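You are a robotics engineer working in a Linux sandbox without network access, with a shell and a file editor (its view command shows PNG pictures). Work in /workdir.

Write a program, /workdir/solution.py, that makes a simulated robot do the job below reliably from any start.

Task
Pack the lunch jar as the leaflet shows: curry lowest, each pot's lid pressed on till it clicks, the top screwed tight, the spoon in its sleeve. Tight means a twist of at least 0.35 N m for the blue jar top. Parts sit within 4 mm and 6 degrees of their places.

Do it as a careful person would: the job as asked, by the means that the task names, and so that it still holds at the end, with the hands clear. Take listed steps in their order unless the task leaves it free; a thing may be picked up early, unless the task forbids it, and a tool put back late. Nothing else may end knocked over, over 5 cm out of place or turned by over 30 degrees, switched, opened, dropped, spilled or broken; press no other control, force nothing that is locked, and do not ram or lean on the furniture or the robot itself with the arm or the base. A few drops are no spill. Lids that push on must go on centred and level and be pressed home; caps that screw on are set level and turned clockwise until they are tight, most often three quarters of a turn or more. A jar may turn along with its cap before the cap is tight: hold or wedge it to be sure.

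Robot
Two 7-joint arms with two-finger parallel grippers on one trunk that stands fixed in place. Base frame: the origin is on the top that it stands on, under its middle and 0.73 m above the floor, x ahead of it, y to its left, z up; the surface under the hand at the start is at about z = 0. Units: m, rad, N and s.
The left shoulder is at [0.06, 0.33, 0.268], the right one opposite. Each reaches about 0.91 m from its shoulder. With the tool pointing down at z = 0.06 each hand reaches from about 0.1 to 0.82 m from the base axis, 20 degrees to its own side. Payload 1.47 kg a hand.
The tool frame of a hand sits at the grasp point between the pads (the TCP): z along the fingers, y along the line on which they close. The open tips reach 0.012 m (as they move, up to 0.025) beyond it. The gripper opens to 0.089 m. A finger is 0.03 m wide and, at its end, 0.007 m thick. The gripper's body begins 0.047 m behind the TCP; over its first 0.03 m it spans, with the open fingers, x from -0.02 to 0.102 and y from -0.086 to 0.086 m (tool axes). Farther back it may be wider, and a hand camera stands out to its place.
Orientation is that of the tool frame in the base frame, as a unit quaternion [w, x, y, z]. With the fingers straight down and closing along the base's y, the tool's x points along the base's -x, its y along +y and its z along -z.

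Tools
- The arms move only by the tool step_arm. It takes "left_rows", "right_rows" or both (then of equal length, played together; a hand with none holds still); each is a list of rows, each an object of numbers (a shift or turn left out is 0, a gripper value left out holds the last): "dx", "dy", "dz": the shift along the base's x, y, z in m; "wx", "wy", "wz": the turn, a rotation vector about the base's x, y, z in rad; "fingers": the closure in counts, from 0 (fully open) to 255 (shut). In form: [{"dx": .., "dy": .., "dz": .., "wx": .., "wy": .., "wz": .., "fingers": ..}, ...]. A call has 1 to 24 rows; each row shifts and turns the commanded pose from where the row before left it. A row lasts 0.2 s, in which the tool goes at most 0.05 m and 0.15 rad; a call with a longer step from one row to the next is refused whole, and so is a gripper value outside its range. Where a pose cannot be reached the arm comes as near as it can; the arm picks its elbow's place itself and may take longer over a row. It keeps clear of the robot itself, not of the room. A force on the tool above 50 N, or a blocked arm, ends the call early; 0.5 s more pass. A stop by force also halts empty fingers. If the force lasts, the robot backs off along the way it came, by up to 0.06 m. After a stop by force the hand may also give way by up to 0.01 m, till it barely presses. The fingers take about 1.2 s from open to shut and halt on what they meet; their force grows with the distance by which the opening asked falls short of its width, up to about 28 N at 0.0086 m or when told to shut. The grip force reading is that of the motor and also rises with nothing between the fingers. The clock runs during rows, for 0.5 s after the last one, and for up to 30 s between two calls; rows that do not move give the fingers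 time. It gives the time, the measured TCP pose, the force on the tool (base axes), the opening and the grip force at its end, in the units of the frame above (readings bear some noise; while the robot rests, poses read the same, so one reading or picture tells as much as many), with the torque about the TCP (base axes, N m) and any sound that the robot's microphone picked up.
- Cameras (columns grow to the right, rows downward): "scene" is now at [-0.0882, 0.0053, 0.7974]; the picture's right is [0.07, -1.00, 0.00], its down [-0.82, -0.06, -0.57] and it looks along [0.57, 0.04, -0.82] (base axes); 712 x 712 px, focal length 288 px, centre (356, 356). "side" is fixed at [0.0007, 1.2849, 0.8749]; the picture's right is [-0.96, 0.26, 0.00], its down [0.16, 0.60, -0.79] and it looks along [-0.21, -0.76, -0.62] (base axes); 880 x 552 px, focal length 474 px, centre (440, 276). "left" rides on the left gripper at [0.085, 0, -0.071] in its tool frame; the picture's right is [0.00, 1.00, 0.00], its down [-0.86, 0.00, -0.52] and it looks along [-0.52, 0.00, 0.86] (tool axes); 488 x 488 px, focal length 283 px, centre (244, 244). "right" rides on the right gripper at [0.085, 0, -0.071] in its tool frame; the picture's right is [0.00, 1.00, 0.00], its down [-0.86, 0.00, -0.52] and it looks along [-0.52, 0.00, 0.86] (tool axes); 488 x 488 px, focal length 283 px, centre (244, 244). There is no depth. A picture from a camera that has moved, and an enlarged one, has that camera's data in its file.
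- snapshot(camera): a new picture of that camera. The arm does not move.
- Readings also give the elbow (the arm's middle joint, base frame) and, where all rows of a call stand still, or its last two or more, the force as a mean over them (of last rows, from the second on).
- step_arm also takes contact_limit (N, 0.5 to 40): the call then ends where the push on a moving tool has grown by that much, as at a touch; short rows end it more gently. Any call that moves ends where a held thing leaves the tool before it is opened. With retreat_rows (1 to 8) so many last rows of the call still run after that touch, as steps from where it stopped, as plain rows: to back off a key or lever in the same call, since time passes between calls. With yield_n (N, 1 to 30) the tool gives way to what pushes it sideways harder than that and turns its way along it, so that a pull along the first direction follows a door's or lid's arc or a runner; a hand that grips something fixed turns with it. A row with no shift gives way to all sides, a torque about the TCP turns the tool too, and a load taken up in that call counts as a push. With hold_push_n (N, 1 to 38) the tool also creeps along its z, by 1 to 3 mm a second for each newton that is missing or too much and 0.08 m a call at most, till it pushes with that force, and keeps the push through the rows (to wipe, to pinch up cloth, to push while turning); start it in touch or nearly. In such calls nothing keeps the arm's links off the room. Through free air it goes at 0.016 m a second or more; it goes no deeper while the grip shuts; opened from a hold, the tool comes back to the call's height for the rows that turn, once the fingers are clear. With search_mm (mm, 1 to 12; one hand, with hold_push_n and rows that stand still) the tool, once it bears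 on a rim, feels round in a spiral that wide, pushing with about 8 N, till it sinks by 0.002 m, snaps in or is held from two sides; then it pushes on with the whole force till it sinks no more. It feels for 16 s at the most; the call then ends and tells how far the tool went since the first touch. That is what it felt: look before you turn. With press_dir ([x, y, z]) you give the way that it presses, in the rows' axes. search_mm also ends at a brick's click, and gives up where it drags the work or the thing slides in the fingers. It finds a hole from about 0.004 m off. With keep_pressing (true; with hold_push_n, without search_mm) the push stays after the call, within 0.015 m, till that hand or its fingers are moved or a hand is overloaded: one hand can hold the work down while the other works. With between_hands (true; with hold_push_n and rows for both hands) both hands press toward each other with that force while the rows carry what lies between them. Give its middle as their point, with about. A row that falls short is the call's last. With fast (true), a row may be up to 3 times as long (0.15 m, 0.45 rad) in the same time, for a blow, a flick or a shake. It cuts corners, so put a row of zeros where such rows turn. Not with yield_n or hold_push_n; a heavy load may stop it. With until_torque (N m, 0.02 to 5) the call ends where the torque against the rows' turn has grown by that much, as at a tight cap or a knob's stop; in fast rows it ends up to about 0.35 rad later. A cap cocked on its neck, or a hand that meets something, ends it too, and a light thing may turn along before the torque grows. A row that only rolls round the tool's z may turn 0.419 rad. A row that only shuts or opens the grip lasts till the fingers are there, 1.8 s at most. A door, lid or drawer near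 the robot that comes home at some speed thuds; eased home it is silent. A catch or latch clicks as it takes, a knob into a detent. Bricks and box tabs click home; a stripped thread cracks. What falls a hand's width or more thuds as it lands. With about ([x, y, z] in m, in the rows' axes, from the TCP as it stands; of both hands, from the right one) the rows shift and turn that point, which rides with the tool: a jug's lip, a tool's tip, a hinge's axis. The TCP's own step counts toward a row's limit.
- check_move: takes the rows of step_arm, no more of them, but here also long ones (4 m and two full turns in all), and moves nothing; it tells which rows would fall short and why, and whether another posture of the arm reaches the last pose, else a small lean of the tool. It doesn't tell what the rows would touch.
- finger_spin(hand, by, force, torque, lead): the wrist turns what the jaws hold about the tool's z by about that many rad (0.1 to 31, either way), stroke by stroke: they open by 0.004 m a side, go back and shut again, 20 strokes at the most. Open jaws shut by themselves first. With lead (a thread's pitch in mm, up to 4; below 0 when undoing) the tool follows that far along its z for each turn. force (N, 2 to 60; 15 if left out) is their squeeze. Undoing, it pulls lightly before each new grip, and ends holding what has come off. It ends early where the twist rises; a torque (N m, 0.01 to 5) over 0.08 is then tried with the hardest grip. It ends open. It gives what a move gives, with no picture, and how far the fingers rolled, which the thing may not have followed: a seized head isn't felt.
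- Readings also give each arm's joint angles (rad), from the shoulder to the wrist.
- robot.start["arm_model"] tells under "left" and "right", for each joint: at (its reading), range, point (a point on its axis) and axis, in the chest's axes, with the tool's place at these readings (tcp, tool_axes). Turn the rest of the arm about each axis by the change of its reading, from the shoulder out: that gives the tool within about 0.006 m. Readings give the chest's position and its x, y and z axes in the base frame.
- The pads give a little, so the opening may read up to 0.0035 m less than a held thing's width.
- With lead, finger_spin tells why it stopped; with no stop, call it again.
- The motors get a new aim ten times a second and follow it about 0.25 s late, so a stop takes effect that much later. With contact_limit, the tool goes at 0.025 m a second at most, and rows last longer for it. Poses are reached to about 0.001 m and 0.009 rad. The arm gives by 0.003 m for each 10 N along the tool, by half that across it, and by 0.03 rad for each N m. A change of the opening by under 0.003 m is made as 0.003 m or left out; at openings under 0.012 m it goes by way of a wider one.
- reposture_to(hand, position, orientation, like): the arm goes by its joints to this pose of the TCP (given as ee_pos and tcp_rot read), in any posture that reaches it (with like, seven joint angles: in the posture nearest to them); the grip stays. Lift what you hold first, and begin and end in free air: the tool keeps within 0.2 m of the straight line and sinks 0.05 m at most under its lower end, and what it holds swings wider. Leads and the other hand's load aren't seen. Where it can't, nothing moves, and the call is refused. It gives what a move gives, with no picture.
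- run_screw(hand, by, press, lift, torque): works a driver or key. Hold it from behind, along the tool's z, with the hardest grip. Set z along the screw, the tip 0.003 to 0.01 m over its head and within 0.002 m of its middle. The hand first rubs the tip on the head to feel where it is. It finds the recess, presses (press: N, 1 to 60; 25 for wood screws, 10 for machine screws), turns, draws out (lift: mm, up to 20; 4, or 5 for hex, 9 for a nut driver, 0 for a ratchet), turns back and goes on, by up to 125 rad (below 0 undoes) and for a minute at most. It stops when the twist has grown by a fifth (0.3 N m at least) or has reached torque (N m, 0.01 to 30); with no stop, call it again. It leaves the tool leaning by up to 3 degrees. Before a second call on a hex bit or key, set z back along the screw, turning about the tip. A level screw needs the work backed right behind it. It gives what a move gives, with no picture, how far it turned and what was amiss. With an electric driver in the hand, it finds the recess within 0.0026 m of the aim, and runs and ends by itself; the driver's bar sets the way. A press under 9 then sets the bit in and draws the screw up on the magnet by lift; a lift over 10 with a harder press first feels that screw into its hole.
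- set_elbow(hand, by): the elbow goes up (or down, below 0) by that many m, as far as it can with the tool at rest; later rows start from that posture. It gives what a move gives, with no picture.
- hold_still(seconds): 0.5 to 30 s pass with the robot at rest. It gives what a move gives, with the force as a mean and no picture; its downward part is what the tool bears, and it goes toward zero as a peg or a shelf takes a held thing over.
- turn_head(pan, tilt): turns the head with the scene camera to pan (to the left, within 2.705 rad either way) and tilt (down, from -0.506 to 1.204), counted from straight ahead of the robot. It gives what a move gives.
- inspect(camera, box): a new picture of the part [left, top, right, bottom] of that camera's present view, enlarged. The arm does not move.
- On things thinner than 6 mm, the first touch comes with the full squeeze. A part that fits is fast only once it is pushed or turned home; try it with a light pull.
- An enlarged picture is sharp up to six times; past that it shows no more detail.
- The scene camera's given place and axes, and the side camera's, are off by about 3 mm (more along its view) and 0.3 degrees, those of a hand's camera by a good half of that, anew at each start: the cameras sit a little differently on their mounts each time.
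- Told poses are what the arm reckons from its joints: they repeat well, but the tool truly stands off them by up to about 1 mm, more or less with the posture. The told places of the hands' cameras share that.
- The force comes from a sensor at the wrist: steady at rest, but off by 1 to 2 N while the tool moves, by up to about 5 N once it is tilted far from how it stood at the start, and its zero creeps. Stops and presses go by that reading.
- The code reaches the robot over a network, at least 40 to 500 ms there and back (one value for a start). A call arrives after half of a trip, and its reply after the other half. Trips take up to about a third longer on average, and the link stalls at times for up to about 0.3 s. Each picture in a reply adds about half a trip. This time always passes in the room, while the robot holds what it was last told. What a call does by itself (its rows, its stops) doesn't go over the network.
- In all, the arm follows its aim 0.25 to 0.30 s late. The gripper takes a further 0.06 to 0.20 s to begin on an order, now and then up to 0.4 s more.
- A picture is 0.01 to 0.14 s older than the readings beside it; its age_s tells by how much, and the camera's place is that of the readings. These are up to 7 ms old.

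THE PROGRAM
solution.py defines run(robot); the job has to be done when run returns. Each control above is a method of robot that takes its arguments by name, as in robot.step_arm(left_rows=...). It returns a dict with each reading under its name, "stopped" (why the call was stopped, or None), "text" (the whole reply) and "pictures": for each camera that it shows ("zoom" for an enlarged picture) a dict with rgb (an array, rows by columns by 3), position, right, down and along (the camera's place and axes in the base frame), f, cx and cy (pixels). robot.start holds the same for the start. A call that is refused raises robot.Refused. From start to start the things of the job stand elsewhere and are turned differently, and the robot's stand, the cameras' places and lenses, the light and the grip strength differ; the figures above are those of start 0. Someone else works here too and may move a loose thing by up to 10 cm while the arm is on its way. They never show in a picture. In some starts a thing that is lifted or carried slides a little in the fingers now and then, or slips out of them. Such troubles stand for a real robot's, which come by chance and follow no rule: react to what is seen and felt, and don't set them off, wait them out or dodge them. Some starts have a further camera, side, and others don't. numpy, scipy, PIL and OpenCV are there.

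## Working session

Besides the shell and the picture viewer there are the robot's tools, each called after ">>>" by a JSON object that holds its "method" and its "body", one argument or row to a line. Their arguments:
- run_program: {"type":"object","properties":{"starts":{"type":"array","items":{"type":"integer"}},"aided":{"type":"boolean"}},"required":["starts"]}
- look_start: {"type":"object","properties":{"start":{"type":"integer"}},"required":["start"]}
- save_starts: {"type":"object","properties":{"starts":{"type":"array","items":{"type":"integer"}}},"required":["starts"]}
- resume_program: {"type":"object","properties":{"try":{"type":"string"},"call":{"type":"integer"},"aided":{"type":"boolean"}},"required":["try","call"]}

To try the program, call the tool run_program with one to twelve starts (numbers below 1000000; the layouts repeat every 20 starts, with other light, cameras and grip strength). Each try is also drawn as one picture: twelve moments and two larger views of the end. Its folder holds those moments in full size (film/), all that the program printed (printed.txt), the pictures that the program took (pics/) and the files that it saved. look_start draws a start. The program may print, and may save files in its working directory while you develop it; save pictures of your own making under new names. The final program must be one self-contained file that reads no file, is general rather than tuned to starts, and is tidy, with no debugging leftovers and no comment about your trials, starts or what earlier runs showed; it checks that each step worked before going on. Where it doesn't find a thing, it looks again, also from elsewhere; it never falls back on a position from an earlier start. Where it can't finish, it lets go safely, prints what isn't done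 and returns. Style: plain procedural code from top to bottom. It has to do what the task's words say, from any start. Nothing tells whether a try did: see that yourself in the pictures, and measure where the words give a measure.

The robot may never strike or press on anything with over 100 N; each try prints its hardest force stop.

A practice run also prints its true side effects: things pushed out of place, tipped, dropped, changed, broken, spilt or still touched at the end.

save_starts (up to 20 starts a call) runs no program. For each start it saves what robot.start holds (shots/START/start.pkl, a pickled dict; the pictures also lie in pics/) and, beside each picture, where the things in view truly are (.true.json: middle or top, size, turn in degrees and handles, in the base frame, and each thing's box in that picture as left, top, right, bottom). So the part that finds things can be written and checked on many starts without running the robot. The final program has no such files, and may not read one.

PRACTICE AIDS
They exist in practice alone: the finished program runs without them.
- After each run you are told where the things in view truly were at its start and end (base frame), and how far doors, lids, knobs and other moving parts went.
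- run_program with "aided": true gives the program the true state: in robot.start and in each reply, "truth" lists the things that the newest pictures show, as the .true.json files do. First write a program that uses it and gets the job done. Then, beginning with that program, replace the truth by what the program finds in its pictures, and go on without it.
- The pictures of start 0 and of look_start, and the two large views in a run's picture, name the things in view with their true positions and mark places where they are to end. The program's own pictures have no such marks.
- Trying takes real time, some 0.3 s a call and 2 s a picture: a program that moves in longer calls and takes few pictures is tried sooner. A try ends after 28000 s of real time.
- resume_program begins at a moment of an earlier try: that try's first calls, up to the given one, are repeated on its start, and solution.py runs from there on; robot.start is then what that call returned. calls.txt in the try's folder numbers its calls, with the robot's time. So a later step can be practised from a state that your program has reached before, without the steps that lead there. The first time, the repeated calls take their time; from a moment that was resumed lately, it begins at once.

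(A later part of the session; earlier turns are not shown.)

```bash
cd /workdir && cat src/a_head.py src/b_arm.py
```

```text
"""Pack the lunch jar as its leaflet shows.

Each lid is taken by its bar, set into its pot and pressed till it clicks; the
pot is then carried into the jar by that bar (curry, rice, relish).  The top is
screwed on against the wrist's torque reading and the spoon goes in the sleeve.
Things are found with the head camera and measured with the hand cameras.
"""
import cv2
import numpy as np
from scipy.spatial.transform import Rotation

ORDER = ("yellow", "green", "red")   # curry, rice, relish
ROUND_THINGS = ("top", "jar", "green lid", "red lid", "yellow lid", "green pot", "red pot", "yellow pot")

# Sizes of the parts, in metres.
BOARD_TOP, BOARD_SIZE = 0.012, (0.26, 0.66)
LID_R, RECESS_R, BAR_WIDTH = 0.045, 0.0383, 0.014
LID_HEIGHT, FLANGE, RECESS_DEPTH = 0.014, 0.004, 0.011
POT_R, POT_INNER_R = 0.045, 0.0418
POT_HEIGHT = {"yellow": 0.040, "green": 0.036, "red": 0.026}
JAR_R, NECK_R, MOUTH_R = 0.052, 0.049, 0.047
JAR_HEIGHT, JAR_SHOULDER, JAR_FLOOR = 0.104, 0.091, 0.008
TOP_R, TOP_SHOULDER, TOP_DISC, TOP_HEIGHT = 0.053, 0.033, 0.036, 0.053
KNOB_R, KNOB_SHOULDER = 0.024, 0.0505
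TOP_START, TOP_SEAT, THREAD_PITCH = 0.100, 0.0925, 0.004   # the top's foot over the jar's: set on, and tight
SLEEVE_HEIGHT, SLEEVE_FOOT, SLEEVE_FLOOR = 0.065, 0.008, 0.012
SLEEVE_R, SLEEVE_WIDTH = 0.066, 0.022
SLOT_R, SLOT_WIDTH, SLOT_DEPTH = 0.060, 0.015, 0.005
SPOON_LENGTH, HANDLE_WIDTH, HANDLE_THICKNESS = 0.128, 0.014, 0.003
BOWL_WIDTH, BOWL_LENGTH, BOWL_DEPTH, BOWL_RIM = 0.034, 0.046, 0.007, 0.0025
STAND_SIZE, STAND_ON_BOARD = np.array([0.023, 0.036, 0.029]), np.array([0.065, -0.265, BOARD_TOP])
TIGHTENING = 0.55   # N m, well over the 0.35 that counts as tight
TROUBLES = 10       # so many are put up with before the job is given up

# How colour changes across an edge, as a step in the logarithms of red, green and blue.
BRIGHT, ANY = np.array([0.58, 0.58, 0.58]), np.zeros(3)
HUE = {"yellow": np.array([0.5, 0.7, -0.5]), "green": np.array([-0.4, 0.85, 0.0]), "red": np.array([0.7, -0.5, -0.4]),
       "blue": np.array([-0.7, 0.0, 0.7]), "wood": np.array([0.7, 0.0, -0.7]), "pale": np.array([-0.3, 0.1, 0.95])}
COLOUR_RANGE = {   # hue in degrees with its spread, and the least saturation
    "yellow": (47, 14, 0.12), "green": (105, 42, 0.2), "red": (0, 16, 0.3), "blue": (222, 30, 0.25)}
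TABLE = ((0.08, -0.56), (0.62, 0.62))   # the part of the table that is searched
BATCH = 200   # so many poses are scored at once, which bounds the memory used
LOOKOUTS = ((0, 0.0), (1, 0.0), (-1, 0.0), (1, 2.5), (-1, -2.5))   # the board's end, and the camera's side

# The robot.
HANDS = ("left", "right")
SIDE = {"left": 1.0, "right": -1.0}
FULL_OPENING, LID_OPENING, KNOB_OPENING, VIEW_OPENING = 0.0888, 0.028, 0.066, 0.05
TIP_REACH = 0.024        # how far the half-shut fingertips stand out from the TCP
SPOON_GRIP = 0.118       # how far the TCP is from the spoon's tip when the pads hold its bowl
HANDOVER = np.array([0.4, 0.0, 0.24])   # free air between the arms
DEEPEST_IN_JAR = 0.033   # how far the TCP can go under the jar's rim before the fingers' links meet it
FINGER = [(0.015, 0.0, TIP_REACH), (0.015, 0.008, TIP_REACH), (0.018, 0.0, -0.012), (0.018, 0.018, -0.012),
          (0.02, 0.0, -0.047), (0.02, 0.055, -0.047)]   # half width, way out from the pad, z
ELBOW_ROOM = {"left": 0.34, "right": 0.14}   # the right arm has a wall beside it
PARKED = np.array([0.0, -0.8, 0.0, 1.3, 0.0, 1.7])   # joint angles, but for the wrist's roll
UP = np.array([0.0, 0.0, 1.0])
X, Y, Z, ROLL, PITCH, YAW = np.eye(6)
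FLIP = np.diag([1.0, -1.0, -1.0])
YAWS = np.arange(12) * np.pi / 6
ANY_YAW = [(yaw, 0) for yaw in YAWS]   # yaws to choose from, each with its cost

readings = {}     # the robot's latest readings
arms = {}         # each arm's model and its camera's mounting error
head_error = np.zeros(3)   # how far off the head camera sees things
world = {}        # where each thing was last seen: the middle of its foot, and its axes
held = {}         # what is in a hand, and how it sits in the tool's axes
resting_on = {}   # for each thing that has been put in its place, what it is in or on
fastened = set()  # the lids that have clicked, and the top once it is tight
lost = set(ROUND_THINGS)   # the things that have to be found anew
fallen = set()    # the things that have slipped from the fingers and not been taken again
sounds = []       # what the microphone has picked up
tried = []        # the plans made so far, so that a second try comes from another side


# ---------------------------------------------------------------- geometry

def turn(rotvec):
    return Rotation.from_rotvec(rotvec).as_matrix()


def rotvec_of(matrix):
    return Rotation.from_matrix(matrix).as_rotvec()


def heading(yaw):
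    return np.array([np.cos(yaw), np.sin(yaw), 0.0])


def yaw_of(axes):
    return float(np.arctan2(axes[1, 0], axes[0, 0]))


def tilt_of(axes):
    """Angle between a frame's z and the vertical, up or down."""
    return float(np.arccos(min(1.0, abs(axes[2, 2]))))


def wrap(angle):
    return (angle + np.pi) % (2 * np.pi) - np.pi


def pointing_down(yaw):
    """Tool axes with the fingers down and the camera on the side given by yaw."""
    return turn(UP * yaw) @ FLIP


def lying(yaw):
    """The spoon's axes when it lies hollow side up with its bowl toward yaw."""
    return np.column_stack([UP, np.cross(heading(yaw), UP), heading(yaw)])


def at_height(point, z):
    return np.array([point[0], point[1], z])


def apart(a, b):
    return float(np.hypot(a[0] - b[0], a[1] - b[1]))


# ---------------------------------------------------------------- arm model and planning

def load_arms(start):
    chest = np.array(start["chest position"])
    for hand in HANDS:
        model = start["arm_model"][hand]
        axes = np.array(model["axis"])
        arms[hand] = {"at": np.array(model["at"]), "range": np.array(model["range"]),
                      "point": np.array(model["point"]) + chest, "tcp": np.array(model["tcp"]) + chest,
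                      "axis": axes / np.linalg.norm(axes, axis=1, keepdims=True),
                      "tool": np.array(model["tool_axes"]).T, "lens error": np.zeros(3), "calibrated": False}


def chain(hand, joints):
    """TCP, tool axes, joint points and joint axes for each row of joint angles."""
    arm = arms[hand]
    rot, shift = np.tile(np.eye(3), (len(joints), 1, 1)), np.zeros((len(joints), 3))
    points, axes = [], []
    for point, axis, angle in zip(arm["point"], arm["axis"], (joints - arm["at"]).T):
        points.append(rot @ point + shift)
        axes.append(rot @ axis)
        skew = np.cross(np.eye(3), axis)
        rot = rot @ (np.eye(3) + np.sin(angle)[:, None, None] * skew
                     + (1 - np.cos(angle))[:, None, None] * (skew @ skew))
        shift = points[-1] - rot @ point
    return rot @ arm["tcp"] + shift, rot @ arm["tool"], np.stack(points, 1), np.stack(axes, 1)


def converge(hand, joints, position, axes, steps, locked=None):
    """Least-motion inverse kinematics, the way the arm itself follows rows."""
    for _ in range(steps):
        tcp, tool, points, joint_axes = chain(hand, joints)
        jacobian = np.concatenate([np.cross(joint_axes, tcp[:, None] - points), 0.3 * joint_axes], 2)
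        if locked is not None:
            jacobian[:, locked] = 0
        error = np.hstack([position - tcp, 0.15 * np.cross(tool, axes, axis=-2).sum(-1)])
        gram = jacobian.transpose(0, 2, 1) @ jacobian + 1e-5 * np.eye(6)
        change = (jacobian @ np.linalg.solve(gram, error[..., None]))[..., 0]
        joints = joints + change / np.maximum(1, np.abs(change).max(1, keepdims=True) / 0.4)
    return joints, np.linalg.norm(error, axis=1) < 0.001


def postures(hand, position, axes):
    """Joint angles that give a pose, over the swing of the elbow."""
    arm = arms[hand]
    reach = position - arm["point"][0]
    joints = np.tile([0.0, -0.4, 0.0, 2.3, 0.0, 1.3, 0.0], (15, 1))
    joints[:, 2] = np.linspace(-1.4, 1.4, 15)
    for joint in (0, 6):
        tcp, tool, _, joint_axes = chain(hand, joints)
        now, wanted = (tcp - arm["point"][0], reach) if joint == 0 else (tool[:, :, 0], axes[:, 0])
        yaw = np.arctan2(wanted[1], wanted[0]) - np.arctan2(now[:, 1], now[:, 0])
        joints[:, joint] += wrap(yaw) * np.sign(joint_axes[:, joint, 2])
    joints, reached = converge(hand, joints, position, axes, 25, locked=2)
    return wrap(joints[reached] - arm["range"].mean(1)) + arm["range"].mean(1)


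def cylinders_of(name):
    """A thing as upright cylinders: the middle of each one's top, from the thing's foot, and its radius."""
    colour, _, kind = name.rpartition(" ")
    return {"lid": [(UP * LID_HEIGHT, LID_R)], "pot": [(UP * POT_HEIGHT.get(colour, 0), POT_R)],
            "top": [(UP * TOP_DISC, TOP_R), (UP * TOP_HEIGHT, KNOB_R)],
            "jar": [(UP * JAR_HEIGHT, JAR_R), (np.array([SLOT_R, 0, SLEEVE_HEIGHT]), SLEEVE_WIDTH / 2)],
            "spoon": [(UP * SPOON_LENGTH, BOWL_WIDTH / 2)], "stand": [(UP * STAND_SIZE[2], 0.021)]}[kind]


def base_of(name):
    """The thing at the bottom of the stack that a thing is part of."""
    return base_of(resting_on[name]) if name in resting_on else name


def shift_stack(name, shift):
    """Note that a thing has moved, and with it all of the stack that it is part of."""
    for other, thing in world.items():
        if base_of(other) == base_of(name):
            thing["position"] = thing["position"] + shift


def place_for(name):
    """What a round thing goes in or on, and the height of its foot over that one's foot when it is there."""
    colour, _, kind = name.rpartition(" ")
    if kind == "lid":
        return colour + " pot", lid_seat(colour)
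    if kind == "pot":
        return "jar", JAR_FLOOR + sum(POT_HEIGHT[each] + FLANGE for each in ORDER[:ORDER.index(colour)])
    return "jar", TOP_START


def note_seated(name):
    """Note that a round thing is in its place."""
    target, height = place_for(name)
    shift_stack(name, world[target]["position"] + UP * height - world[name]["position"])
    resting_on[name] = target


def is_held(name):
    return bool(held) and base_of(name) == base_of(held["name"])


def lies_under(name, target):
    """Whether a thing is in a target's stack, or has the target lying on it."""
    if target is None or base_of(name) == base_of(target):
        return target is not None
    places = [world[each]["position"] + cylinders_of(each)[0][0] for each in (name, target)]
    return target in ROUND_THINGS and apart(*places) < 0.06 and places[0][2] < places[1][2]


def obstacles(target=None):
    """Upright cylinders (x, y, radius, top) for the head's post and the things, but for a target's stack."""
    found = [(0.0, 0.0, 0.06, 0.8), (0.05, 0.0, 0.045, 0.12)]
    for name, thing in world.items():
        if name != "board" and not is_held(name) and not lies_under(name, target):
            for top, radius in cylinders_of(name):
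                x, y, z = thing["position"] + thing["axes"] @ top
                found.append((x, y, radius, z))
    return np.array(found)


def stands_near(hand):
    """Upright cylinders for both arms' stands and for the inner side of the other arm's shoulder."""
    x, y, _ = arms[hand]["point"][0]
    return np.array([(x, each, 0.078, 0.34) for each in (y, -y, SIDE[hand] * 0.028 - y)])


def way_to_room(hand, position):
    """The level direction that draws a stretched arm in, and leads a bent one away from the nearer stand."""
    if abs(readings[hand + "_joint angles"][3]) < 0.7:
        way = arms[hand]["point"][0] - position
    else:
        way = min((position - arms[each]["point"][0] for each in HANDS), key=np.linalg.norm)
    return at_height(way, 0.0) / apart(way, ANY)


def hand_points(opening):
    """Points on the outside of a hand, in tool axes."""
    half = opening / 2
    corners = [(0.015, half + 0.008, TIP_REACH), (0.015, half + 0.016, -0.005),
               (0.018, half + 0.042, -0.035), (0.04, 0.06, -0.05), (0.045, 0.045, -0.16),
               (0.06, 0.025, -0.09), (0.045, 0.045, -0.26)]
    points = [(sx * x, sy * y, z) for x, y, z in corners for sx in (-1, 1) for sy in (-1, 1)]
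    points += [(0.0, sy * (half + 0.044), -0.04) for sy in (-1, 1)]
    points += [(x, y, z) for x in (0.07, 0.102) for y in (-0.02, 0.02) for z in (-0.055, -0.095)]
    return np.array(points)


def lid_seat(colour):
    """The height of a closed lid's foot over its pot's foot."""
    return POT_HEIGHT[colour] + FLANGE - LID_HEIGHT


def outline(name):
    """Points round the top and the foot of a thing, with the pot under a lid, from the thing's foot."""
    top, radius = cylinders_of(name)[0]
    rim = np.array([radius * heading(a) for a in np.linspace(0, 2 * np.pi, 16, endpoint=False)])
    foot = rim
    if name.endswith("lid"):
        foot = rim - UP * lid_seat(name.split()[0]) if name in resting_on else rim * POT_INNER_R / LID_R
    return np.vstack([rim + top, foot])


def load_points():
    """The outline of what is held, in tool axes."""
    return held["position"] + outline(held["name"]) @ held["axes"].T


def shape_of(hand, opening):
    """Points on the outside of a hand and of what it holds, in tool axes."""
    return np.vstack([hand_points(opening), load_points()]) if hand == held.get("hand") else hand_points(opening)


def clearance(points, cylinders):
    """Least distance from each set of points to the cylinders and to the leaflets behind the board."""
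    radial = np.linalg.norm(points[..., None, :2] - cylinders[:, :2], axis=-1) - cylinders[:, 2]
    above = points[..., None, 2] - cylinders[:, 3]
    gap = np.where((radial > 0) & (above > 0), np.hypot(radial, above), np.maximum(radial, above)).min(-1)
    foot = world["board"]["back"] if "board" in world else np.inf
    slope = 0.87 * (foot - points[..., 0]) + 0.5 * points[..., 2]
    return np.minimum(gap, np.maximum(slope, points[..., 2] - 0.28)).min(-1)


def posture_cost(hand, joints, shape, cylinders):
    """How awkward each posture is; infinite where it is out of range or too near to something."""
    arm = arms[hand]
    tcp, tool, points, _ = chain(hand, joints)
    margin = np.minimum(joints - arm["range"][:, 0], arm["range"][:, 1] - joints)
    links = np.concatenate([points[:, 2:5], points[:, 3:4] + (points[:, 4:5] - points[:, 3:4])
                            * np.array([0.25, 0.5, 0.75])[:, None]], 1)
    outboard = (SIDE[hand] * (links[..., 1] - arm["point"][0][1])).max(1) - ELBOW_ROOM[hand]
    to_head = np.linalg.norm(links[..., :2] - [-0.02, 0.0], axis=-1).min(1)
    outside = tcp[:, None] + shape @ tool.transpose(0, 2, 1)
    room, to_stands = clearance(outside, cylinders), clearance(outside, stands_near(hand))
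    cramped = (joints[:, 3] > 3.0) & (np.abs(joints[:, 2]) > 0.5)   # the arm may then swing its elbow round
    cost = (0.5 * joints[:, 2] ** 2 + 0.02 * joints[:, 6] ** 2 + 2 * np.maximum(0, 1 - margin / 0.3).sum(1)
            + 3 * np.maximum(0, 1 + outboard / 0.07) + 3 * np.maximum(0, 1 - (to_head - 0.1) / 0.08)
            + 4 * np.maximum(0, 1 - np.minimum(room, to_stands) / 0.03) + 3000 * np.maximum(0, 0.004 - to_stands)
            + 12 * np.maximum(0, 1 - joints[:, 3]) + 15 * cramped)
    allowed = ((margin.min(1) > 0.04) & (outboard < 0) & (to_head > 0.1) & (links[..., 2].min(1) > 0.13)
               & (joints[:, 3] > 0.9) & (room > 0.004) & (to_stands > -0.01))
    return np.where(allowed, cost, np.inf)


def likeness(plan, hand, axes):
    """The cost of doing as an earlier plan did: with the same hand, the same lean, or both and the same roll."""
    same = np.abs(plan["axes"] - axes).max(0) < 0.06
    return 1.5 * same[2] + (plan["hand"] == hand) * (1.5 + 3 * same.all())


def choose(options, opening, target, purpose):
    """The best plan among tool poses given as (hand, position, axes, extra cost); the target may be touched."""
    cylinders, best = obstacles(target), {"cost": np.inf}
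    for hand, position, axes, extra in sorted(options, key=lambda option: option[3]):
        if extra > best["cost"]:
            break
        joints = postures(hand, position, axes)
        if len(joints) == 0:
            continue
        across = max(0.0, -SIDE[hand] * position[1] - 0.05)
        repeats = sum(likeness(each, hand, axes) for each in tried
                      if purpose and each["purpose"] == purpose and apart(each["position"], position) < 0.02)
        costs = posture_cost(hand, joints, shape_of(hand, opening), cylinders) + extra + 10 * across + repeats
        posture = joints[np.argmin(costs)]
        cost = costs.min() + 0.1 * np.abs(posture - readings[hand + "_joint angles"]).sum()
        if cost < best["cost"]:
            best = {"purpose": purpose, "hand": hand, "position": position, "axes": axes, "joints": posture,
                    "cost": cost}
    if not np.isfinite(best["cost"]):
        raise RuntimeError(f"no hand has room {purpose or 'to look'}")
    dbg("plan", purpose, best["hand"], round(best["cost"], 1), best["joints"].round(2), "tilt %.0f" % np.degrees(tilt_of(best["axes"])))  #D
    tried.append(best)
    return best


def rolled(goal, roll):
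    """An upright plan with the wrist's roll set to an angle."""
    joints = np.append(goal["joints"][:6], roll)
    return {**goal, "joints": joints, "axes": pointing_down(yaw_of(chain(goal["hand"], joints[None])[1][0]))}
```

```bash
cd /workdir && cat src/c_move.py src/g_run.py src/z_debug.py
```

```text
# ---------------------------------------------------------------- moving

def call(robot, control, **arguments):
    """Use one of the robot's controls and keep the readings that it gives; a refused call is asked again."""
    for tries_left in (2, 1, 0):
        try:
            reply = getattr(robot, control)(**arguments)
            break
        except robot.Refused as refusal:
            dbg("REFUSED", control, refusal)  #D
            if not tries_left:
                raise RuntimeError(f"{control} was refused: {refusal}")
    reply["stopped"] = reply["stopped"] or next((key for key in reply if "out of reach" in key), None)
    readings.update(reply)
    sounds.append(str(reply.get("heard")))
    trace(control, arguments, reply)  #D
    check_grip()
    return reply


def tool_pose(hand):
    w, x, y, z = readings[hand + "_tcp_rot"]
    return np.array(readings[hand + "_ee_pos"]), Rotation.from_quat([x, y, z, w]).as_matrix()


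def opening_of(hand):
    return readings[hand + "_gripper_width"]


def check_grip():
    """If the fingers have shut on nothing, the load has fallen, most likely on the board under them."""
    if held and opening_of(held["hand"]) < held["width"] - 0.004:
        name, base, below = held["name"], base_of(held["name"]), tool_pose(held["hand"])[0]
        held.clear()
        shift_stack(base, at_height(below, BOARD_TOP) - world[base]["position"])
        lost.add(name)
        fallen.add(name)
        raise RuntimeError(f"the {name} slipped from the fingers")


def step(robot, hand, rows, **options):
    return call(robot, "step_arm", **{hand + "_rows": rows}, **options)


def set_fingers(robot, hand, opening):
    """Open the fingers to a width; 0 shuts them with the full squeeze."""
    step(robot, hand, [{"fingers": round(255 * (1 - opening / FULL_OPENING))}])


def rows_for(shift, spin, pace):
    count = max(1, int(np.ceil(max(np.linalg.norm(shift) / pace, np.linalg.norm(spin) / 0.1))))
    keys = ("dx", "dy", "dz", "wx", "wy", "wz")
    return [dict(zip(keys, (np.concatenate([shift, spin]) / count).tolist()))] * count


def move_by(robot, hand, shift, spin=ANY, touch=None, pace=0.02):
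    """Move in a straight line; with touch (N), stop at a contact.  True if it got there."""
    rows = rows_for(shift, spin, pace)
    for first in range(0, len(rows), 24):
        options = {"contact_limit": touch} if touch else {}
        if step(robot, hand, rows[first:first + 24], **options)["stopped"]:
            return False
    return True


def move_to(robot, hand, position, axes=None, touch=None, pace=0.02):
    here, now = tool_pose(hand)
    spin = ANY if axes is None else rotvec_of(axes @ now.T)
    return move_by(robot, hand, position - here, spin, touch, pace)


def go_to(robot, hand, position, axes=None, touch=None):
    """Move in a straight line through what should be free air."""
    if not move_to(robot, hand, position, axes, touch):
        raise RuntimeError(f"the {hand} hand was stopped: {readings['stopped']}")


def rise_to(robot, hand, z):
    """Lift a hand to a height at least, going on after a stop, and aside where the arm cannot go straight up."""
    for _ in range(5):
        here = tool_pose(hand)[0]
        if here[2] > z - 0.003 or move_to(robot, hand, at_height(here, z)):
            return
        if "out of reach" in readings["stopped"]:
            move_by(robot, hand, 0.015 * way_to_room(hand, here), touch=4)
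    raise RuntimeError(f"the {hand} hand cannot rise: {readings['stopped']}")


def swing_to(robot, hand, position, axes, joints):
    """Go by the joints to a pose in a chosen posture."""
    x, y, z, w = Rotation.from_matrix(axes).as_quat()
    reply = call(robot, "reposture_to", hand=hand, position=position.tolist(),
                 orientation=[w, x, y, z], like=joints.tolist())
    if reply["stopped"]:
        raise RuntimeError(f"the {hand} arm was stopped: {reply['stopped']}")


def followed(hand, joints, first, last, axes):
    """The postures that the arm takes as its tool moves along a straight line."""
    way = [np.array(joints)]
    for position in np.linspace(first, last, 9)[1:]:
        way.append(converge(hand, way[-1][None], position, axes, 3)[0][0])
    return np.array(way)


def travel(robot, goal, least, back=0.0):
    """Bring a hand over a planned pose, or back from there, at the lowest clear height from least up."""
    hand, axes = goal["hand"], goal["axes"]
    for other in HANDS:
        if other not in (hand, held.get("hand")):
            park(robot, other)
    here, now = tool_pose(hand)
    shape = shape_of(hand, opening_of(hand))
    for z in np.arange(least, 0.5, 0.015):
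        over = at_height(goal["position"], z)
        place = over - back * heading(yaw_of(axes))
        first = followed(hand, readings[hand + "_joint angles"], here, at_height(here, max(z, here[2])), now)[-1]
        last = followed(hand, followed(hand, goal["joints"], goal["position"], over, axes)[-1], over, place, axes)
        tcp, tool, _, _ = chain(hand, np.vstack([np.linspace(first, last[-1], 30), last]))
        if clearance(tcp[:, None] + shape @ tool.transpose(0, 2, 1), obstacles()).min() > 0.018:
            break
    else:
        raise RuntimeError(f"the {hand} hand has no clear way")
    if np.linalg.norm(tcp[-1] - place) > 0.002:
        raise RuntimeError(f"the {hand} hand cannot reach so far")
    rise_to(robot, hand, z)
    swing_to(robot, hand, place, axes, last[-1])


def park(robot, hand):
    """Draw an arm up and back, out of the other's way and of the head camera's view."""
    joints = np.append(PARKED, np.clip(readings[hand + "_joint angles"][6], -2.0, 2.0))
    tcp, tool, _, _ = chain(hand, joints[None])
    if np.linalg.norm(tool_pose(hand)[0] - tcp[0]) > 0.02:
        rise_to(robot, hand, 0.26)
        swing_to(robot, hand, tcp[0], tool[0], joints)


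# ---------------------------------------------------------------- the job

def still_to_do():
    """The steps that are left, in their order: each one's words, its function and what that takes."""
    steps = [(f"set up the {hand} hand's camera", calibrate, hand)
             for hand in reversed(HANDS) if not arms[hand]["calibrated"]]
    for colour in ORDER:
        lid, pot = colour + " lid", colour + " pot"
        if lid not in resting_on:
            steps.append((f"set the {lid} on its pot", set_lid, colour))
        if lid not in fastened:
            steps.append((f"press the {lid} home", press_lid, colour))
        if pot not in resting_on:
            steps.append((f"stand the {pot} in the jar", stow_pot, colour))
    if "top" not in resting_on:
        steps.append(("set the top on the jar", set_top))
    if "top" not in fastened:
        steps.append(("screw the top tight", screw_top))
    if "spoon" not in resting_on:
        steps.append(("put the spoon in its sleeve", sheathe_spoon))
    return steps


def draw_back(robot, for_good):
    """Take the hands out of the way.  A load is put back at its second trouble, or when the work ends."""
    for hand in HANDS:
        rise_to(robot, hand, 0.2)
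    if held:
        held["troubles"] += 1
        if held["troubles"] > 1 or for_good:
            put_back(robot)
    for hand in HANDS:
        if hand != held.get("hand"):
            park(robot, hand)


def run(robot):
    readings.update(robot.start)
    load_arms(robot.start)
    begin(robot)  #D
    for tries_left in range(TROUBLES, -1, -1):
        try:
            draw_back(robot, for_good=not tries_left)
            if not (tries_left and still_to_do()):
                break
            survey(robot)
            while still_to_do():
                _, action, *arguments = still_to_do()[0]
                action(robot, *arguments)
        except RuntimeError as trouble:
            print(f"Trouble: {trouble}"[:120])
            dbg("TROUBLE", trouble)  #D
    for words, *_ in still_to_do():
        print("Not done:", words)


TRUTH = {}
TNAME = {'yellow lid':'yellow pot lid','green lid':'green pot lid','red lid':'red pot lid','yellow pot':'yellow curry pot','green pot':'green rice pot','red pot':'red relish pot','jar':'lunch jar','top':'blue jar top','spoon':'lunch spoon'}
NCALL = [0]
LOG = []
def begin(robot):
    np.set_printoptions(precision=4, suppress=True, linewidth=200)
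def dbg(*a):
    line = ' '.join(str(x) for x in ('%d %.0fs' % (NCALL[0], readings.get('time_s', 0)),) + a)
    with open('log.txt', 'a') as f: f.write(line + '\n')
def fmt(p):
    return '%s yaw %.1f tilt %.1f score %.2f%s' % (p['position'].round(4), np.degrees(yaw_of(p['axes'])), np.degrees(tilt_of(p['axes'])), p.get('score', 0), ' bar %.2f' % p['bar'] if 'bar' in p else '')
def truth_of(name, p):
    t = TRUTH.get(TNAME[name])
    if not t: return ''
    half = {'lid': .007, 'top': .0265, 'spoon': .064, 'jar': .052}.get(name.split()[-1]) or POT_HEIGHT[name.split()[0]] / 2
    c = p['position'] + p['axes'][:, 2] * half
    if name == 'jar': c = c + 0.007 * heading(np.radians(t['yaw']))
    if name == 'spoon': c = c - 0.001 * p['axes'][:, 0]
    return '| err %s true yaw %d tilt %d' % (((c - t['centre']) * 1000).round(1), t['yaw'], t['tilt'])
def trace(control, arguments, reply):
    NCALL[0] += 1
    if reply.get('pictures'):
        TRUTH.clear()
        for t in reply.get('truth') or []:
            if 'size' in t: TRUTH[t['name']] = t
        import pickle
        with open('pics.pkl', 'ab') as f:
            pickle.dump(dict(n=NCALL[0], readings={k: v for k, v in readings.items() if k not in ('pictures', 'arm_model')}, world={k: dict(v) for k, v in world.items()},
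                             arms={h: dict(lens=arms[h]['lens error']) for h in HANDS}, held=dict(held), resting_on=dict(resting_on), fastened=set(fastened), lost=set(lost), camera=arguments.get('camera'), pic=list(reply['pictures'].values())[0]), f)
    if control in ('step_arm', 'reposture_to') and reply['right_elbow'][1] < -0.47: dbg('ELBOW', control, reply['right_elbow'], np.round(reply['right_joint angles'], 2))
    if control == 'reposture_to':
        off = np.abs(np.array(reply[arguments['hand'] + '_joint angles']) - arguments['like']).max()
        if off > 0.15: dbg('UNLIKE', arguments['hand'], np.round(arguments['like'], 2), np.round(reply[arguments['hand'] + '_joint angles'], 2))
    extra = [l for l in reply['text'].split('\n') if l.startswith(('heard', 'stopped'))]
    if extra:
        h = 'left' if 'left_rows' in arguments or arguments.get('hand') == 'left' else 'right'
        dbg('  ', control, [e[:80] for e in extra], reply[h + '_ee_pos'], reply[h + '_wrist_force'], reply[h + '_gripper_width'])
```

```bash
cd /workdir && cat src/f_act.py
```

```text
# ---------------------------------------------------------------- handling

def weight_on(robot, hand):
    """The downward pull on a hand at rest, from the sensor's own zero."""
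    return -call(robot, "hold_still", seconds=0.5)[hand + "_mean force"][2]


def lift_by(robot, hand, height):
    rise_to(robot, hand, tool_pose(hand)[0][2] + height)


def facing(down, toward):
    """Tool axes with the fingers along one direction and the camera's side nearest to another."""
    x = toward - down * (toward @ down)
    x /= np.linalg.norm(x)
    return np.column_stack([x, np.cross(down, x), down])


def lid_grip(lid, axes, depth):
    """Where the TCP goes for the fingertips to be a depth into a lid's recess."""
    lean = np.abs(lid["axes"][:, 2] @ axes)
    tips = lid["position"] + lid["axes"][:, 2] * (LID_HEIGHT - depth + 0.015 * lean[0] + 0.017 * lean[1])
    return tips - axes[:, 2] * TIP_REACH


def lid_options(name, depth, leans):
    """Tool poses astride a lid's bar: square to the lid or, at a cost, leaning clear of what stands near it."""
    lid = world[name]
    normal, bar = lid["axes"][:, 2], lid["axes"][:, 0]
    leaning = [turn(heading(yaw_of(lid["axes"]) + k * np.pi / 4) * lean) @ normal for lean in leans for k in range(8)]
    options = []
    for upright in [normal] + leaning:
        for sense in (1, -1):
            axes = facing(-upright, sense * bar)
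            lean = np.abs(normal @ axes)
            options += [(hand, lid_grip(lid, axes, depth), axes, 25 * lean[0] + 40 * lean[1]) for hand in HANDS]
    return options


def hover_over_lid(robot, name, depth, leans, purpose):
    """Hold open fingers over a lid's bar and measure the lid.  Gives the hand."""
    for _ in range(3):
        goal = choose(lid_options(name, depth, leans), LID_OPENING, name, purpose)
        hand, before = goal["hand"], world[name]["axes"]
        travel(robot, goal, goal["position"][2] + 0.09)
        set_fingers(robot, hand, LID_OPENING)
        axes = measure(look(robot, hand), name)["axes"]
        if abs(axes[:, 0] @ before[:, 0]) > 0.97 and axes[:, 2] @ before[:, 2] > 0.99:
            return hand
    raise RuntimeError(f"the {name} keeps changing")


def straddle_bar(robot, hand, name, depth):
    """Bring hovering fingers down on both sides of a lid's bar, with one more look on the way."""
    axes = tool_pose(hand)[1]
    for height in (0.035, 0.0):
        bar = world[name]["axes"][:, 0]
        axes = facing(axes[:, 2], bar * np.sign(bar @ axes[:, 0]))
        position = lid_grip(world[name], axes, depth)
        if height:
            go_to(robot, hand, position - axes[:, 2] * height, axes, touch=6)
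            measure(look(robot, hand), name, 0.004)
    move_to(robot, hand, position, axes, touch=3, pace=0.003)
    if np.linalg.norm(tool_pose(hand)[0] - position) > 0.004:
        raise RuntimeError(f"the fingers met something at the {name}")


def grip(robot, hand, name, width):
    """Shut the fingers on a thing and note how it sits in them."""
    set_fingers(robot, hand, 0.0)
    if abs(opening_of(hand) - width) > 0.004:
        set_fingers(robot, hand, min(FULL_OPENING, max(width, opening_of(hand)) + 0.01))
        raise RuntimeError(f"the fingers did not close on the {name}")
    position, axes = tool_pose(hand)
    fallen.discard(name)
    held.update(hand=hand, name=name, width=opening_of(hand), troubles=0, stacks=dict(resting_on),
                position=(world[name]["position"] - position) @ axes, axes=axes.T @ world[name]["axes"],
                taken={"hand": hand, "position": position, "axes": axes, "joints": readings[hand + "_joint angles"]})


def release(robot, opening):
    """Open the fingers and note where what they held now stands."""
    hand, name = held["hand"], held["name"]
    position, axes = tool_pose(hand)
    shift_stack(name, position + axes @ held["position"] - world[name]["position"])
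    world[name]["axes"] = axes @ held["axes"]
    held.clear()
    set_fingers(robot, hand, opening)


def put_back(robot):
    """Set the load down where it was taken from, and let go."""
    hand, goal = held["hand"], held["taken"]
    travel(robot, goal, goal["position"][2] + 0.05)
    move_to(robot, hand, goal["position"], goal["axes"], touch=2, pace=0.004)
    if held["name"] == "spoon" and tool_pose(hand)[0][2] > goal["position"][2] + 0.02:
        feel_way_in(robot, 2, 4)
    resting_on.update(held["stacks"])
    release(robot, held["width"] + 0.014)


def holding_pose(position, yaw):
    """The tool pose that puts the load level at a place."""
    axes = turn(UP * yaw) @ held["axes"].T
    return position - axes @ held["position"], axes


def plan_placing(target, position, yaws, purpose):
    """The plan that sets the load at a place, turned by one of the yaws (each with its cost), and that yaw."""
    options = [(held["hand"], *holding_pose(position, yaw), cost) for yaw, cost in yaws]
    goal = choose(options, held["width"] + 0.016, target, purpose)
    return goal, yaw_of(goal["axes"] @ held["axes"])


def bring_over(robot, target, seat, entry, yaws):
    """Hold a round load level just over a round target.

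    Seat and entry are the heights of the load's foot over the target's foot when it is home and when it
    first comes level with the target's rim.  Gives the yaw that the load is held at.
    """
    hand, cover = held["hand"], uppermost(target)
    goal, yaw = plan_placing(target, world[target]["position"] + UP * seat, yaws, f"to place the {held['name']}")
    travel(robot, goal, goal["position"][2] + entry - seat + 0.045, back=0.05)
    measure(measure_load(look(robot, hand)), cover)
    position, axes = holding_pose(world[target]["position"] + UP * (entry + 0.012), yaw)
    go_to(robot, hand, at_height(position, tool_pose(hand)[0][2]), axes)
    for _ in range(4):
        go_to(robot, hand, position, axes, touch=6)
        view = measure_load(look(robot, hand))
        if cover != target:
            hide(view, world[cover]["position"] + outline(cover)[:16])
        measure(view, target, 0.0 if cover == target else 0.003, least=0.22)
        position, axes = holding_pose(world[target]["position"] + UP * (entry + 0.012), yaw)
        if apart(position, tool_pose(hand)[0]) < 0.002 and axes[:, 2] @ tool_pose(hand)[1][:, 2] > np.cos(0.03):
            return yaw
    raise RuntimeError(f"the {held['name']} does not stay put in the fingers")


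def over_seat(position, yaw):
    """How far the load's foot is over a place."""
    return tool_pose(held["hand"])[0][2] - holding_pose(position, yaw)[0][2]


def feel_way_in(robot, push, spiral):
    """Feel round on a rim with the load till it sinks in."""
    step(robot, held["hand"], [{}] * 4, hold_push_n=push, search_mm=spiral)
    dbg("felt", readings["text"].split("first touch")[-1].split("\n")[0][:40])  #D


def lower_load(robot, position, yaw, touch, pace):
    """Lower the load toward a place till it touches.  Gives how far its foot is still over that place."""
    move_to(robot, held["hand"], *holding_pose(position, yaw), touch, pace)
    return over_seat(position, yaw)


# ---------------------------------------------------------------- the steps of the job

def take_lid(robot, colour):
    """Lift a lid by its bar; the weight tells whether its pot comes with it."""
    lid, pot = colour + " lid", colour + " pot"
    depth, leans = (0.0075, (0.09, 0.18)) if lid in fastened else (0.009, (0.09, 0.18, 0.27, 0.36, 0.45))
    hand = hover_over_lid(robot, lid, depth, leans, f"to lift the {pot if lid in fastened else lid}")
    empty = weight_on(robot, hand)
    straddle_bar(robot, hand, lid, depth)
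    grip(robot, hand, lid, BAR_WIDTH)
    go_to(robot, hand, tool_pose(hand)[0] + UP * 0.03)
    weight = weight_on(robot, hand) - empty
    dbg("weight", round(weight, 2))  #D
    if lid in resting_on and weight > 1.0:
        fastened.add(lid)
    else:
        resting_on.pop(lid, None)
        fastened.discard(lid)
    measure_load(look(robot, hand))


def set_lid(robot, colour):
    """Take a lid by its bar and let it settle into its pot."""
    lid, pot = colour + " lid", colour + " pot"
    if not held:
        take_lid(robot, colour)
    if lid in fastened:
        return
    hand = held["hand"]
    yaw = bring_over(robot, pot, lid_seat(colour), POT_HEIGHT[colour], ANY_YAW)
    seat = world[pot]["position"] + UP * lid_seat(colour)
    sounds.clear()
    lower_load(robot, seat - UP * 0.003, yaw, 2, 0.0015)
    dbg("lid short", round(over_seat(seat, yaw), 4))  #D
    if 0.004 < over_seat(seat, yaw) < 0.013:
        feel_way_in(robot, 3, 3)
    if not -0.002 < over_seat(seat, yaw) < 0.004:
        raise RuntimeError(f"the {lid} did not go into its pot")
    move_by(robot, hand, UP * 0.0015)
    release(robot, LID_OPENING)
    note_seated(lid)
    lift_by(robot, hand, 0.04)


def press_lid(robot, colour):
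    """Press a level lid home with both fingertips till it clicks; if it does not, take it up again."""
    lid = colour + " lid"
    hand = hover_over_lid(robot, lid, RECESS_DEPTH, (), f"to press the {lid}")
    if tilt_of(world[lid]["axes"]) < 0.07 and world[lid]["position"][2] < BOARD_TOP + lid_seat(colour) + 0.005:
        straddle_bar(robot, hand, lid, RECESS_DEPTH)
        for force in (20, 28):
            step(robot, hand, [{}] * 8, hold_push_n=force, yield_n=1)
            if "snap" in " ".join(sounds):
                fastened.add(lid)
                break
        lift_by(robot, hand, 0.04)
    if lid not in fastened:
        take_lid(robot, colour)
    if lid not in fastened:
        raise RuntimeError(f"the {lid} did not click")


def stow_pot(robot, colour):
    """Carry a closed pot by its lid's bar and stand it in the jar, the bar in line with the sleeve."""
    lid, pot = colour + " lid", colour + " pot"
    if not held:
        take_lid(robot, colour)
    if lid not in fastened:
        raise RuntimeError(f"the {lid} came off its pot")
    hand, sleeve = held["hand"], yaw_of(world["jar"]["axes"])
    seat = place_for(pot)[1] + lid_seat(colour)
    yaws = [(sleeve, 0), (sleeve + np.pi, 0)] + [(yaw, 12) for yaw in YAWS]
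    yaw = bring_over(robot, "jar", seat, JAR_HEIGHT + lid_seat(colour), yaws)
    home = world["jar"]["position"] + UP * seat
    lowest = home + UP * max(-0.002, BOARD_TOP + JAR_HEIGHT - DEEPEST_IN_JAR - holding_pose(home, yaw)[0][2])
    if lower_load(robot, lowest + UP * 0.009, yaw, 4, 0.004) > 0.003:
        raise RuntimeError(f"the {pot} caught in the jar")
    if lower_load(robot, lowest, yaw, 2, 0.001) > 0.0075:
        raise RuntimeError(f"the {pot} stands too high in the jar")
    dbg("pot short", round(over_seat(lowest, yaw), 4), tool_pose(hand)[0])  #D
    release(robot, 0.019)
    note_seated(pot)
    rise_to(robot, hand, BOARD_TOP + JAR_HEIGHT + 0.07)


def reach_top(robot, purpose, roll=None):
    """Bring open fingers down round the top's knob, looking twice on the way.  Gives the hand."""
    reach = UP * (TOP_DISC + TIP_REACH)
    options = [(hand, world["top"]["position"] + reach, pointing_down(yaw), 0) for hand in HANDS for yaw in YAWS]
    goal = choose(options, KNOB_OPENING, "top", purpose)
    goal = goal if roll is None else rolled(goal, roll * SIDE[goal["hand"]])
    hand = goal["hand"]
    travel(robot, goal, goal["position"][2] + 0.09)
    set_fingers(robot, hand, KNOB_OPENING)
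    position = measure(look(robot, hand), "top")["position"] + reach
    go_to(robot, hand, position + UP * 0.035, goal["axes"], touch=6)
    position = measure(look(robot, hand), "top", 0.004)["position"] + reach
    move_to(robot, hand, position, goal["axes"], touch=4, pace=0.004)
    if np.linalg.norm(tool_pose(hand)[0] - position) > 0.004:
        raise RuntimeError("the fingers met something at the top")
    return hand


def set_top(robot):
    """Take the top by its knob and stand it level on the jar's neck."""
    if not held:
        hand = reach_top(robot, "to lift the top")
        grip(robot, hand, "top", 2 * KNOB_R)
        go_to(robot, hand, tool_pose(hand)[0] + UP * 0.03)
        measure_load(look(robot, hand))
    hand, stack = held["hand"], JAR_FLOOR + sum(POT_HEIGHT.values()) + 3 * FLANGE
    yaw = bring_over(robot, "jar", TOP_START, stack, ANY_YAW)
    home = world["jar"]["position"] + UP * TOP_START
    if lower_load(robot, home + UP * 0.008, yaw, 4, 0.004) > 0.003:
        raise RuntimeError("the top caught on the pots")
    lower_load(robot, home - UP * 0.003, yaw, 2.5, 0.001)
    dbg("top short", round(over_seat(home, yaw), 4), tool_pose(hand)[0])  #D
    if over_seat(home, yaw) > 0.0028:
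        feel_way_in(robot, 3, 3)
        dbg("top short", round(over_seat(home, yaw), 4), tool_pose(hand)[0])  #D
    if over_seat(home, yaw) > 0.0035:
        raise RuntimeError("the top caught on the jar's rim")
    release(robot, KNOB_OPENING)
    note_seated("top")
    lift_by(robot, hand, 0.04)


def clamp_knob(robot, hand):
    set_fingers(robot, hand, 0.0)
    if abs(opening_of(hand) - 2 * KNOB_R) > 0.004:
        set_fingers(robot, hand, KNOB_OPENING)
        raise RuntimeError("the fingers did not close on the top's knob")


def run_top_down(robot, hand):
    """Turn the top clockwise, stroke by stroke, till it meets its seat."""
    middle, axes = tool_pose(hand)
    for _ in range(6):
        clamp_knob(robot, hand)
        stopped = step(robot, hand, [{"wz": -0.15}] * 24, hold_push_n=6, until_torque=0.2)["stopped"]
        turned = (yaw_of(axes) - yaw_of(tool_pose(hand)[1]) + 0.3) % (2 * np.pi) - 0.3
        dbg("stroke", tool_pose(hand)[0], readings[hand + "_torque"], readings[hand + "_wrist_force"], round(np.degrees(turned)), np.round(readings[hand + "_joint angles"], 2))  #D
        sunk = UP * THREAD_PITCH * turned / (2 * np.pi)
        if stopped and (world["top"]["position"] - sunk)[2] > BOARD_TOP + TOP_SEAT + 0.004:
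            step(robot, hand, [{"wz": (turned + 0.5) / 24}] * 24, hold_push_n=3)
            set_fingers(robot, hand, KNOB_OPENING)
            raise RuntimeError("the top jammed on its thread and was turned back")
        world["top"]["position"], middle = world["top"]["position"] - sunk, middle - sunk
        set_fingers(robot, hand, KNOB_OPENING)
        step(robot, hand, [{"dz": 0.002}] + [{"wz": turned / 12}] * 12)
        go_to(robot, hand, middle, axes)
        if stopped:
            return
    raise RuntimeError("the top's thread does not take")


def screw_top(robot):
    """Run the top down, then tighten it in small steps against the wrist's torque reading.

    A growing push keeps the jar from turning along.
    """
    hand = reach_top(robot, "to turn the top", roll=1.8)
    run_top_down(robot, hand)
    idle = readings[hand + "_torque"][2]
    clamp_knob(robot, hand)
    for push in np.linspace(12, 30, 14):
        reply = step(robot, hand, [{"wz": -0.03}] * 2 + [{}] * 2, hold_push_n=float(push))
        twist = reply[hand + "_torque"][2] - idle
        dbg("twist", tool_pose(hand)[0], round(twist, 2), readings[hand + "_wrist_force"])  #D
        if twist >= TIGHTENING:
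            break
    set_fingers(robot, hand, KNOB_OPENING)
    lift_by(robot, hand, 0.04)
    if twist < TIGHTENING or measure(look(robot, hand), "top", 0.006)["position"][2] > BOARD_TOP + TOP_SEAT + 0.004:
        raise RuntimeError("the top did not get tight on its seat")
    fastened.add("top")


def hover_over_spoon(robot, spoon, hands, turns, height, purpose):
    """Hold a hand over the upright spoon's bowl, the camera turned from its hollow side by one of some angles."""
    grasp = spoon["position"] + spoon["axes"][:, 2] * SPOON_GRIP
    options = [(hand, grasp, spoon["axes"] @ pointing_down(turned), 0) for hand in hands for turned in turns]
    goal = choose(options, LID_OPENING, "spoon", purpose)
    travel(robot, goal, grasp[2] + height)
    return goal


def grip_bowl(robot, hand, height):
    """Take the upright spoon by the faces of its bowl, coming down from a height."""
    set_fingers(robot, hand, LID_OPENING)
    goal = hover_over_spoon(robot, world["spoon"], [hand], (np.pi / 2, -np.pi / 2), height, "to take the spoon")
    go_to(robot, hand, goal["position"], goal["axes"], touch=3)
    grip(robot, hand, "spoon", BOWL_DEPTH)
    held["axes"], held["position"][1] = np.round(held["axes"]), 0.0


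def draw_spoon(robot):
    """Draw the spoon from its stand.  False if it is not there."""
    hand = hover_over_spoon(robot, world["stand"], HANDS, (0.0, -0.3, 0.3), 0.05, "to see the stand")["hand"]
    set_fingers(robot, hand, VIEW_OPENING)
    view, stand = look(robot, hand), world["stand"]
    if "spoon" not in fallen:
        stand = search([view], standing_spoon_edges(), stand, [0.001 * X, 0.001 * Y], 15)
        stand = refine([view], standing_spoon_edges(), stand, [0.001 * X, 0.001 * Y])
    spoon = search([view], spoon_edges(STAND_SIZE[2], HUE["pale"]), stand, [0.008 * ROLL, 0.008 * PITCH], 9)
    dbg("spoon", fmt(spoon), truth_of("spoon", spoon))  #D
    if spoon["score"] < 0.2:
        return False
    world.update(stand=stand, spoon=spoon)
    grip_bowl(robot, hand, 0.05)
    go_to(robot, hand, tool_pose(hand)[0] + UP * (STAND_SIZE[2] + 0.01), touch=8)
    return True


def pick_up_spoon(robot):
    """Take the fallen spoon by the edges of its handle, the camera on the side away from the bowl."""
    find_lying_spoon(robot)
    tip, along, options = world["spoon"]["position"], world["spoon"]["axes"][:, 2], []
    for lean in (0.0, 0.25, -0.25, 0.55, -0.55):
        axes = facing(along * np.sin(lean) - UP * np.cos(lean), -along)
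        corner = axes @ [-0.015 * np.sign(lean), 0.0, TIP_REACH]
        options += [(hand, tip + along * station - corner, axes, 12 * abs(lean) + 30 * abs(station - 0.035))
                    for hand in HANDS for station in (0.015, 0.035, 0.06)]
    goal = choose(options, LID_OPENING, "spoon", "to pick up the spoon")
    hand = goal["hand"]
    set_fingers(robot, hand, LID_OPENING)
    travel(robot, goal, goal["position"][2] + 0.06)
    go_to(robot, hand, goal["position"] + UP * 0.012, goal["axes"], touch=4)
    move_to(robot, hand, goal["position"] - UP * 0.008, touch=2, pace=0.001)
    dbg("down", tool_pose(hand)[0] - goal["position"], readings[hand + "_wrist_force"])  #D
    move_by(robot, hand, UP * 0.001)
    grip(robot, hand, "spoon", HANDLE_WIDTH)
    held["position"][1] = 0.0


def hand_over_spoon(robot):
    """Hold the spoon upright by its handle, and take it over by its bowl with the other hand."""
    giver = held["hand"]
    inward = heading(-SIDE[giver] * 1.1)
    yaws = [(yaw, 8 * (1 - holding_pose(HANDOVER, yaw)[1][:, 2] @ inward)) for yaw in YAWS]
    goal, _ = plan_placing(None, HANDOVER, yaws, "to hold the spoon upright")
    travel(robot, goal, goal["position"][2])
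    position, axes = tool_pose(giver)
    world["spoon"] = {"position": position + axes @ held["position"], "axes": axes @ held["axes"]}
    grip_bowl(robot, HANDS[giver == "left"], 0.09)
    set_fingers(robot, giver, LID_OPENING)
    held["taken"] = plan_placing("stand", world["stand"]["position"], [(yaw_of(world["stand"]["axes"]), 0)], None)[0]
    go_to(robot, held["hand"], tool_pose(held["hand"])[0] + 0.07 * inward)


def find_slot(robot, yaw):
    """Bring the spoon's tip down into the sleeve's mouth, feeling for it where it meets the rim."""
    hand = held["hand"]
    for aside in (0.0, 0.0, 0.005, -0.005):
        measure(look(robot, hand), "top")
        mouth = in_sleeve(SLEEVE_HEIGHT) + world["jar"]["axes"][:, 1] * aside
        go_to(robot, hand, *holding_pose(mouth + UP * 0.015, yaw), touch=3)
        if move_by(robot, hand, -UP * 0.023, touch=1.5, pace=0.0012):
            return
        touched = over_seat(mouth, yaw)
        dbg("touched", round(touched, 4))  #D
        feel_way_in(robot, 2, 4)
        if over_seat(mouth, yaw) < touched - 0.005:
            return
        lift_by(robot, hand, 0.025)
    raise RuntimeError("the spoon does not go into the sleeve")


def sheathe_spoon(robot):
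    """Put the spoon's handle in the sleeve, the dome of its bowl toward the jar."""
    if not held:
        if "spoon" in fallen and spoon_is_sheathed(robot):
            resting_on["spoon"] = "jar"
            return
        find_sleeve(robot)
        if not draw_spoon(robot):
            pick_up_spoon(robot)
    if held["width"] > BOWL_DEPTH + 0.004:
        hand_over_spoon(robot)
    hand, yaws = held["hand"], [(yaw_of(world["jar"]["axes"]), 0)]
    lowest = TOP_SEAT + TOP_DISC + 0.004 + TIP_REACH - SPOON_GRIP   # the fingertips stay over the top
    goal, yaw = plan_placing("jar", in_sleeve(lowest), yaws, "to place the spoon")
    travel(robot, goal, goal["position"][2] + SLEEVE_HEIGHT - lowest + 0.035)
    find_slot(robot, yaw)
    move_by(robot, hand, -UP * over_seat(in_sleeve(lowest), yaw), touch=3, pace=0.003)
    release(robot, 0.015)
    dbg("sheathed0", truth_of("spoon", (look(robot, hand), world["spoon"])[1]))  #D
    set_fingers(robot, hand, 0.0)   # a pinch at the end of its bowl sets the spoon square in the slot
    dbg("pinch", opening_of(hand), readings[hand + "_wrist_force"], tool_pose(hand)[0])  #D
    set_fingers(robot, hand, 0.015)
    lift_by(robot, hand, 0.04)
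    if not spoon_is_sheathed(robot):
        fallen.add("spoon")
        raise RuntimeError("the spoon is not in its sleeve")
    resting_on["spoon"] = "jar"
```

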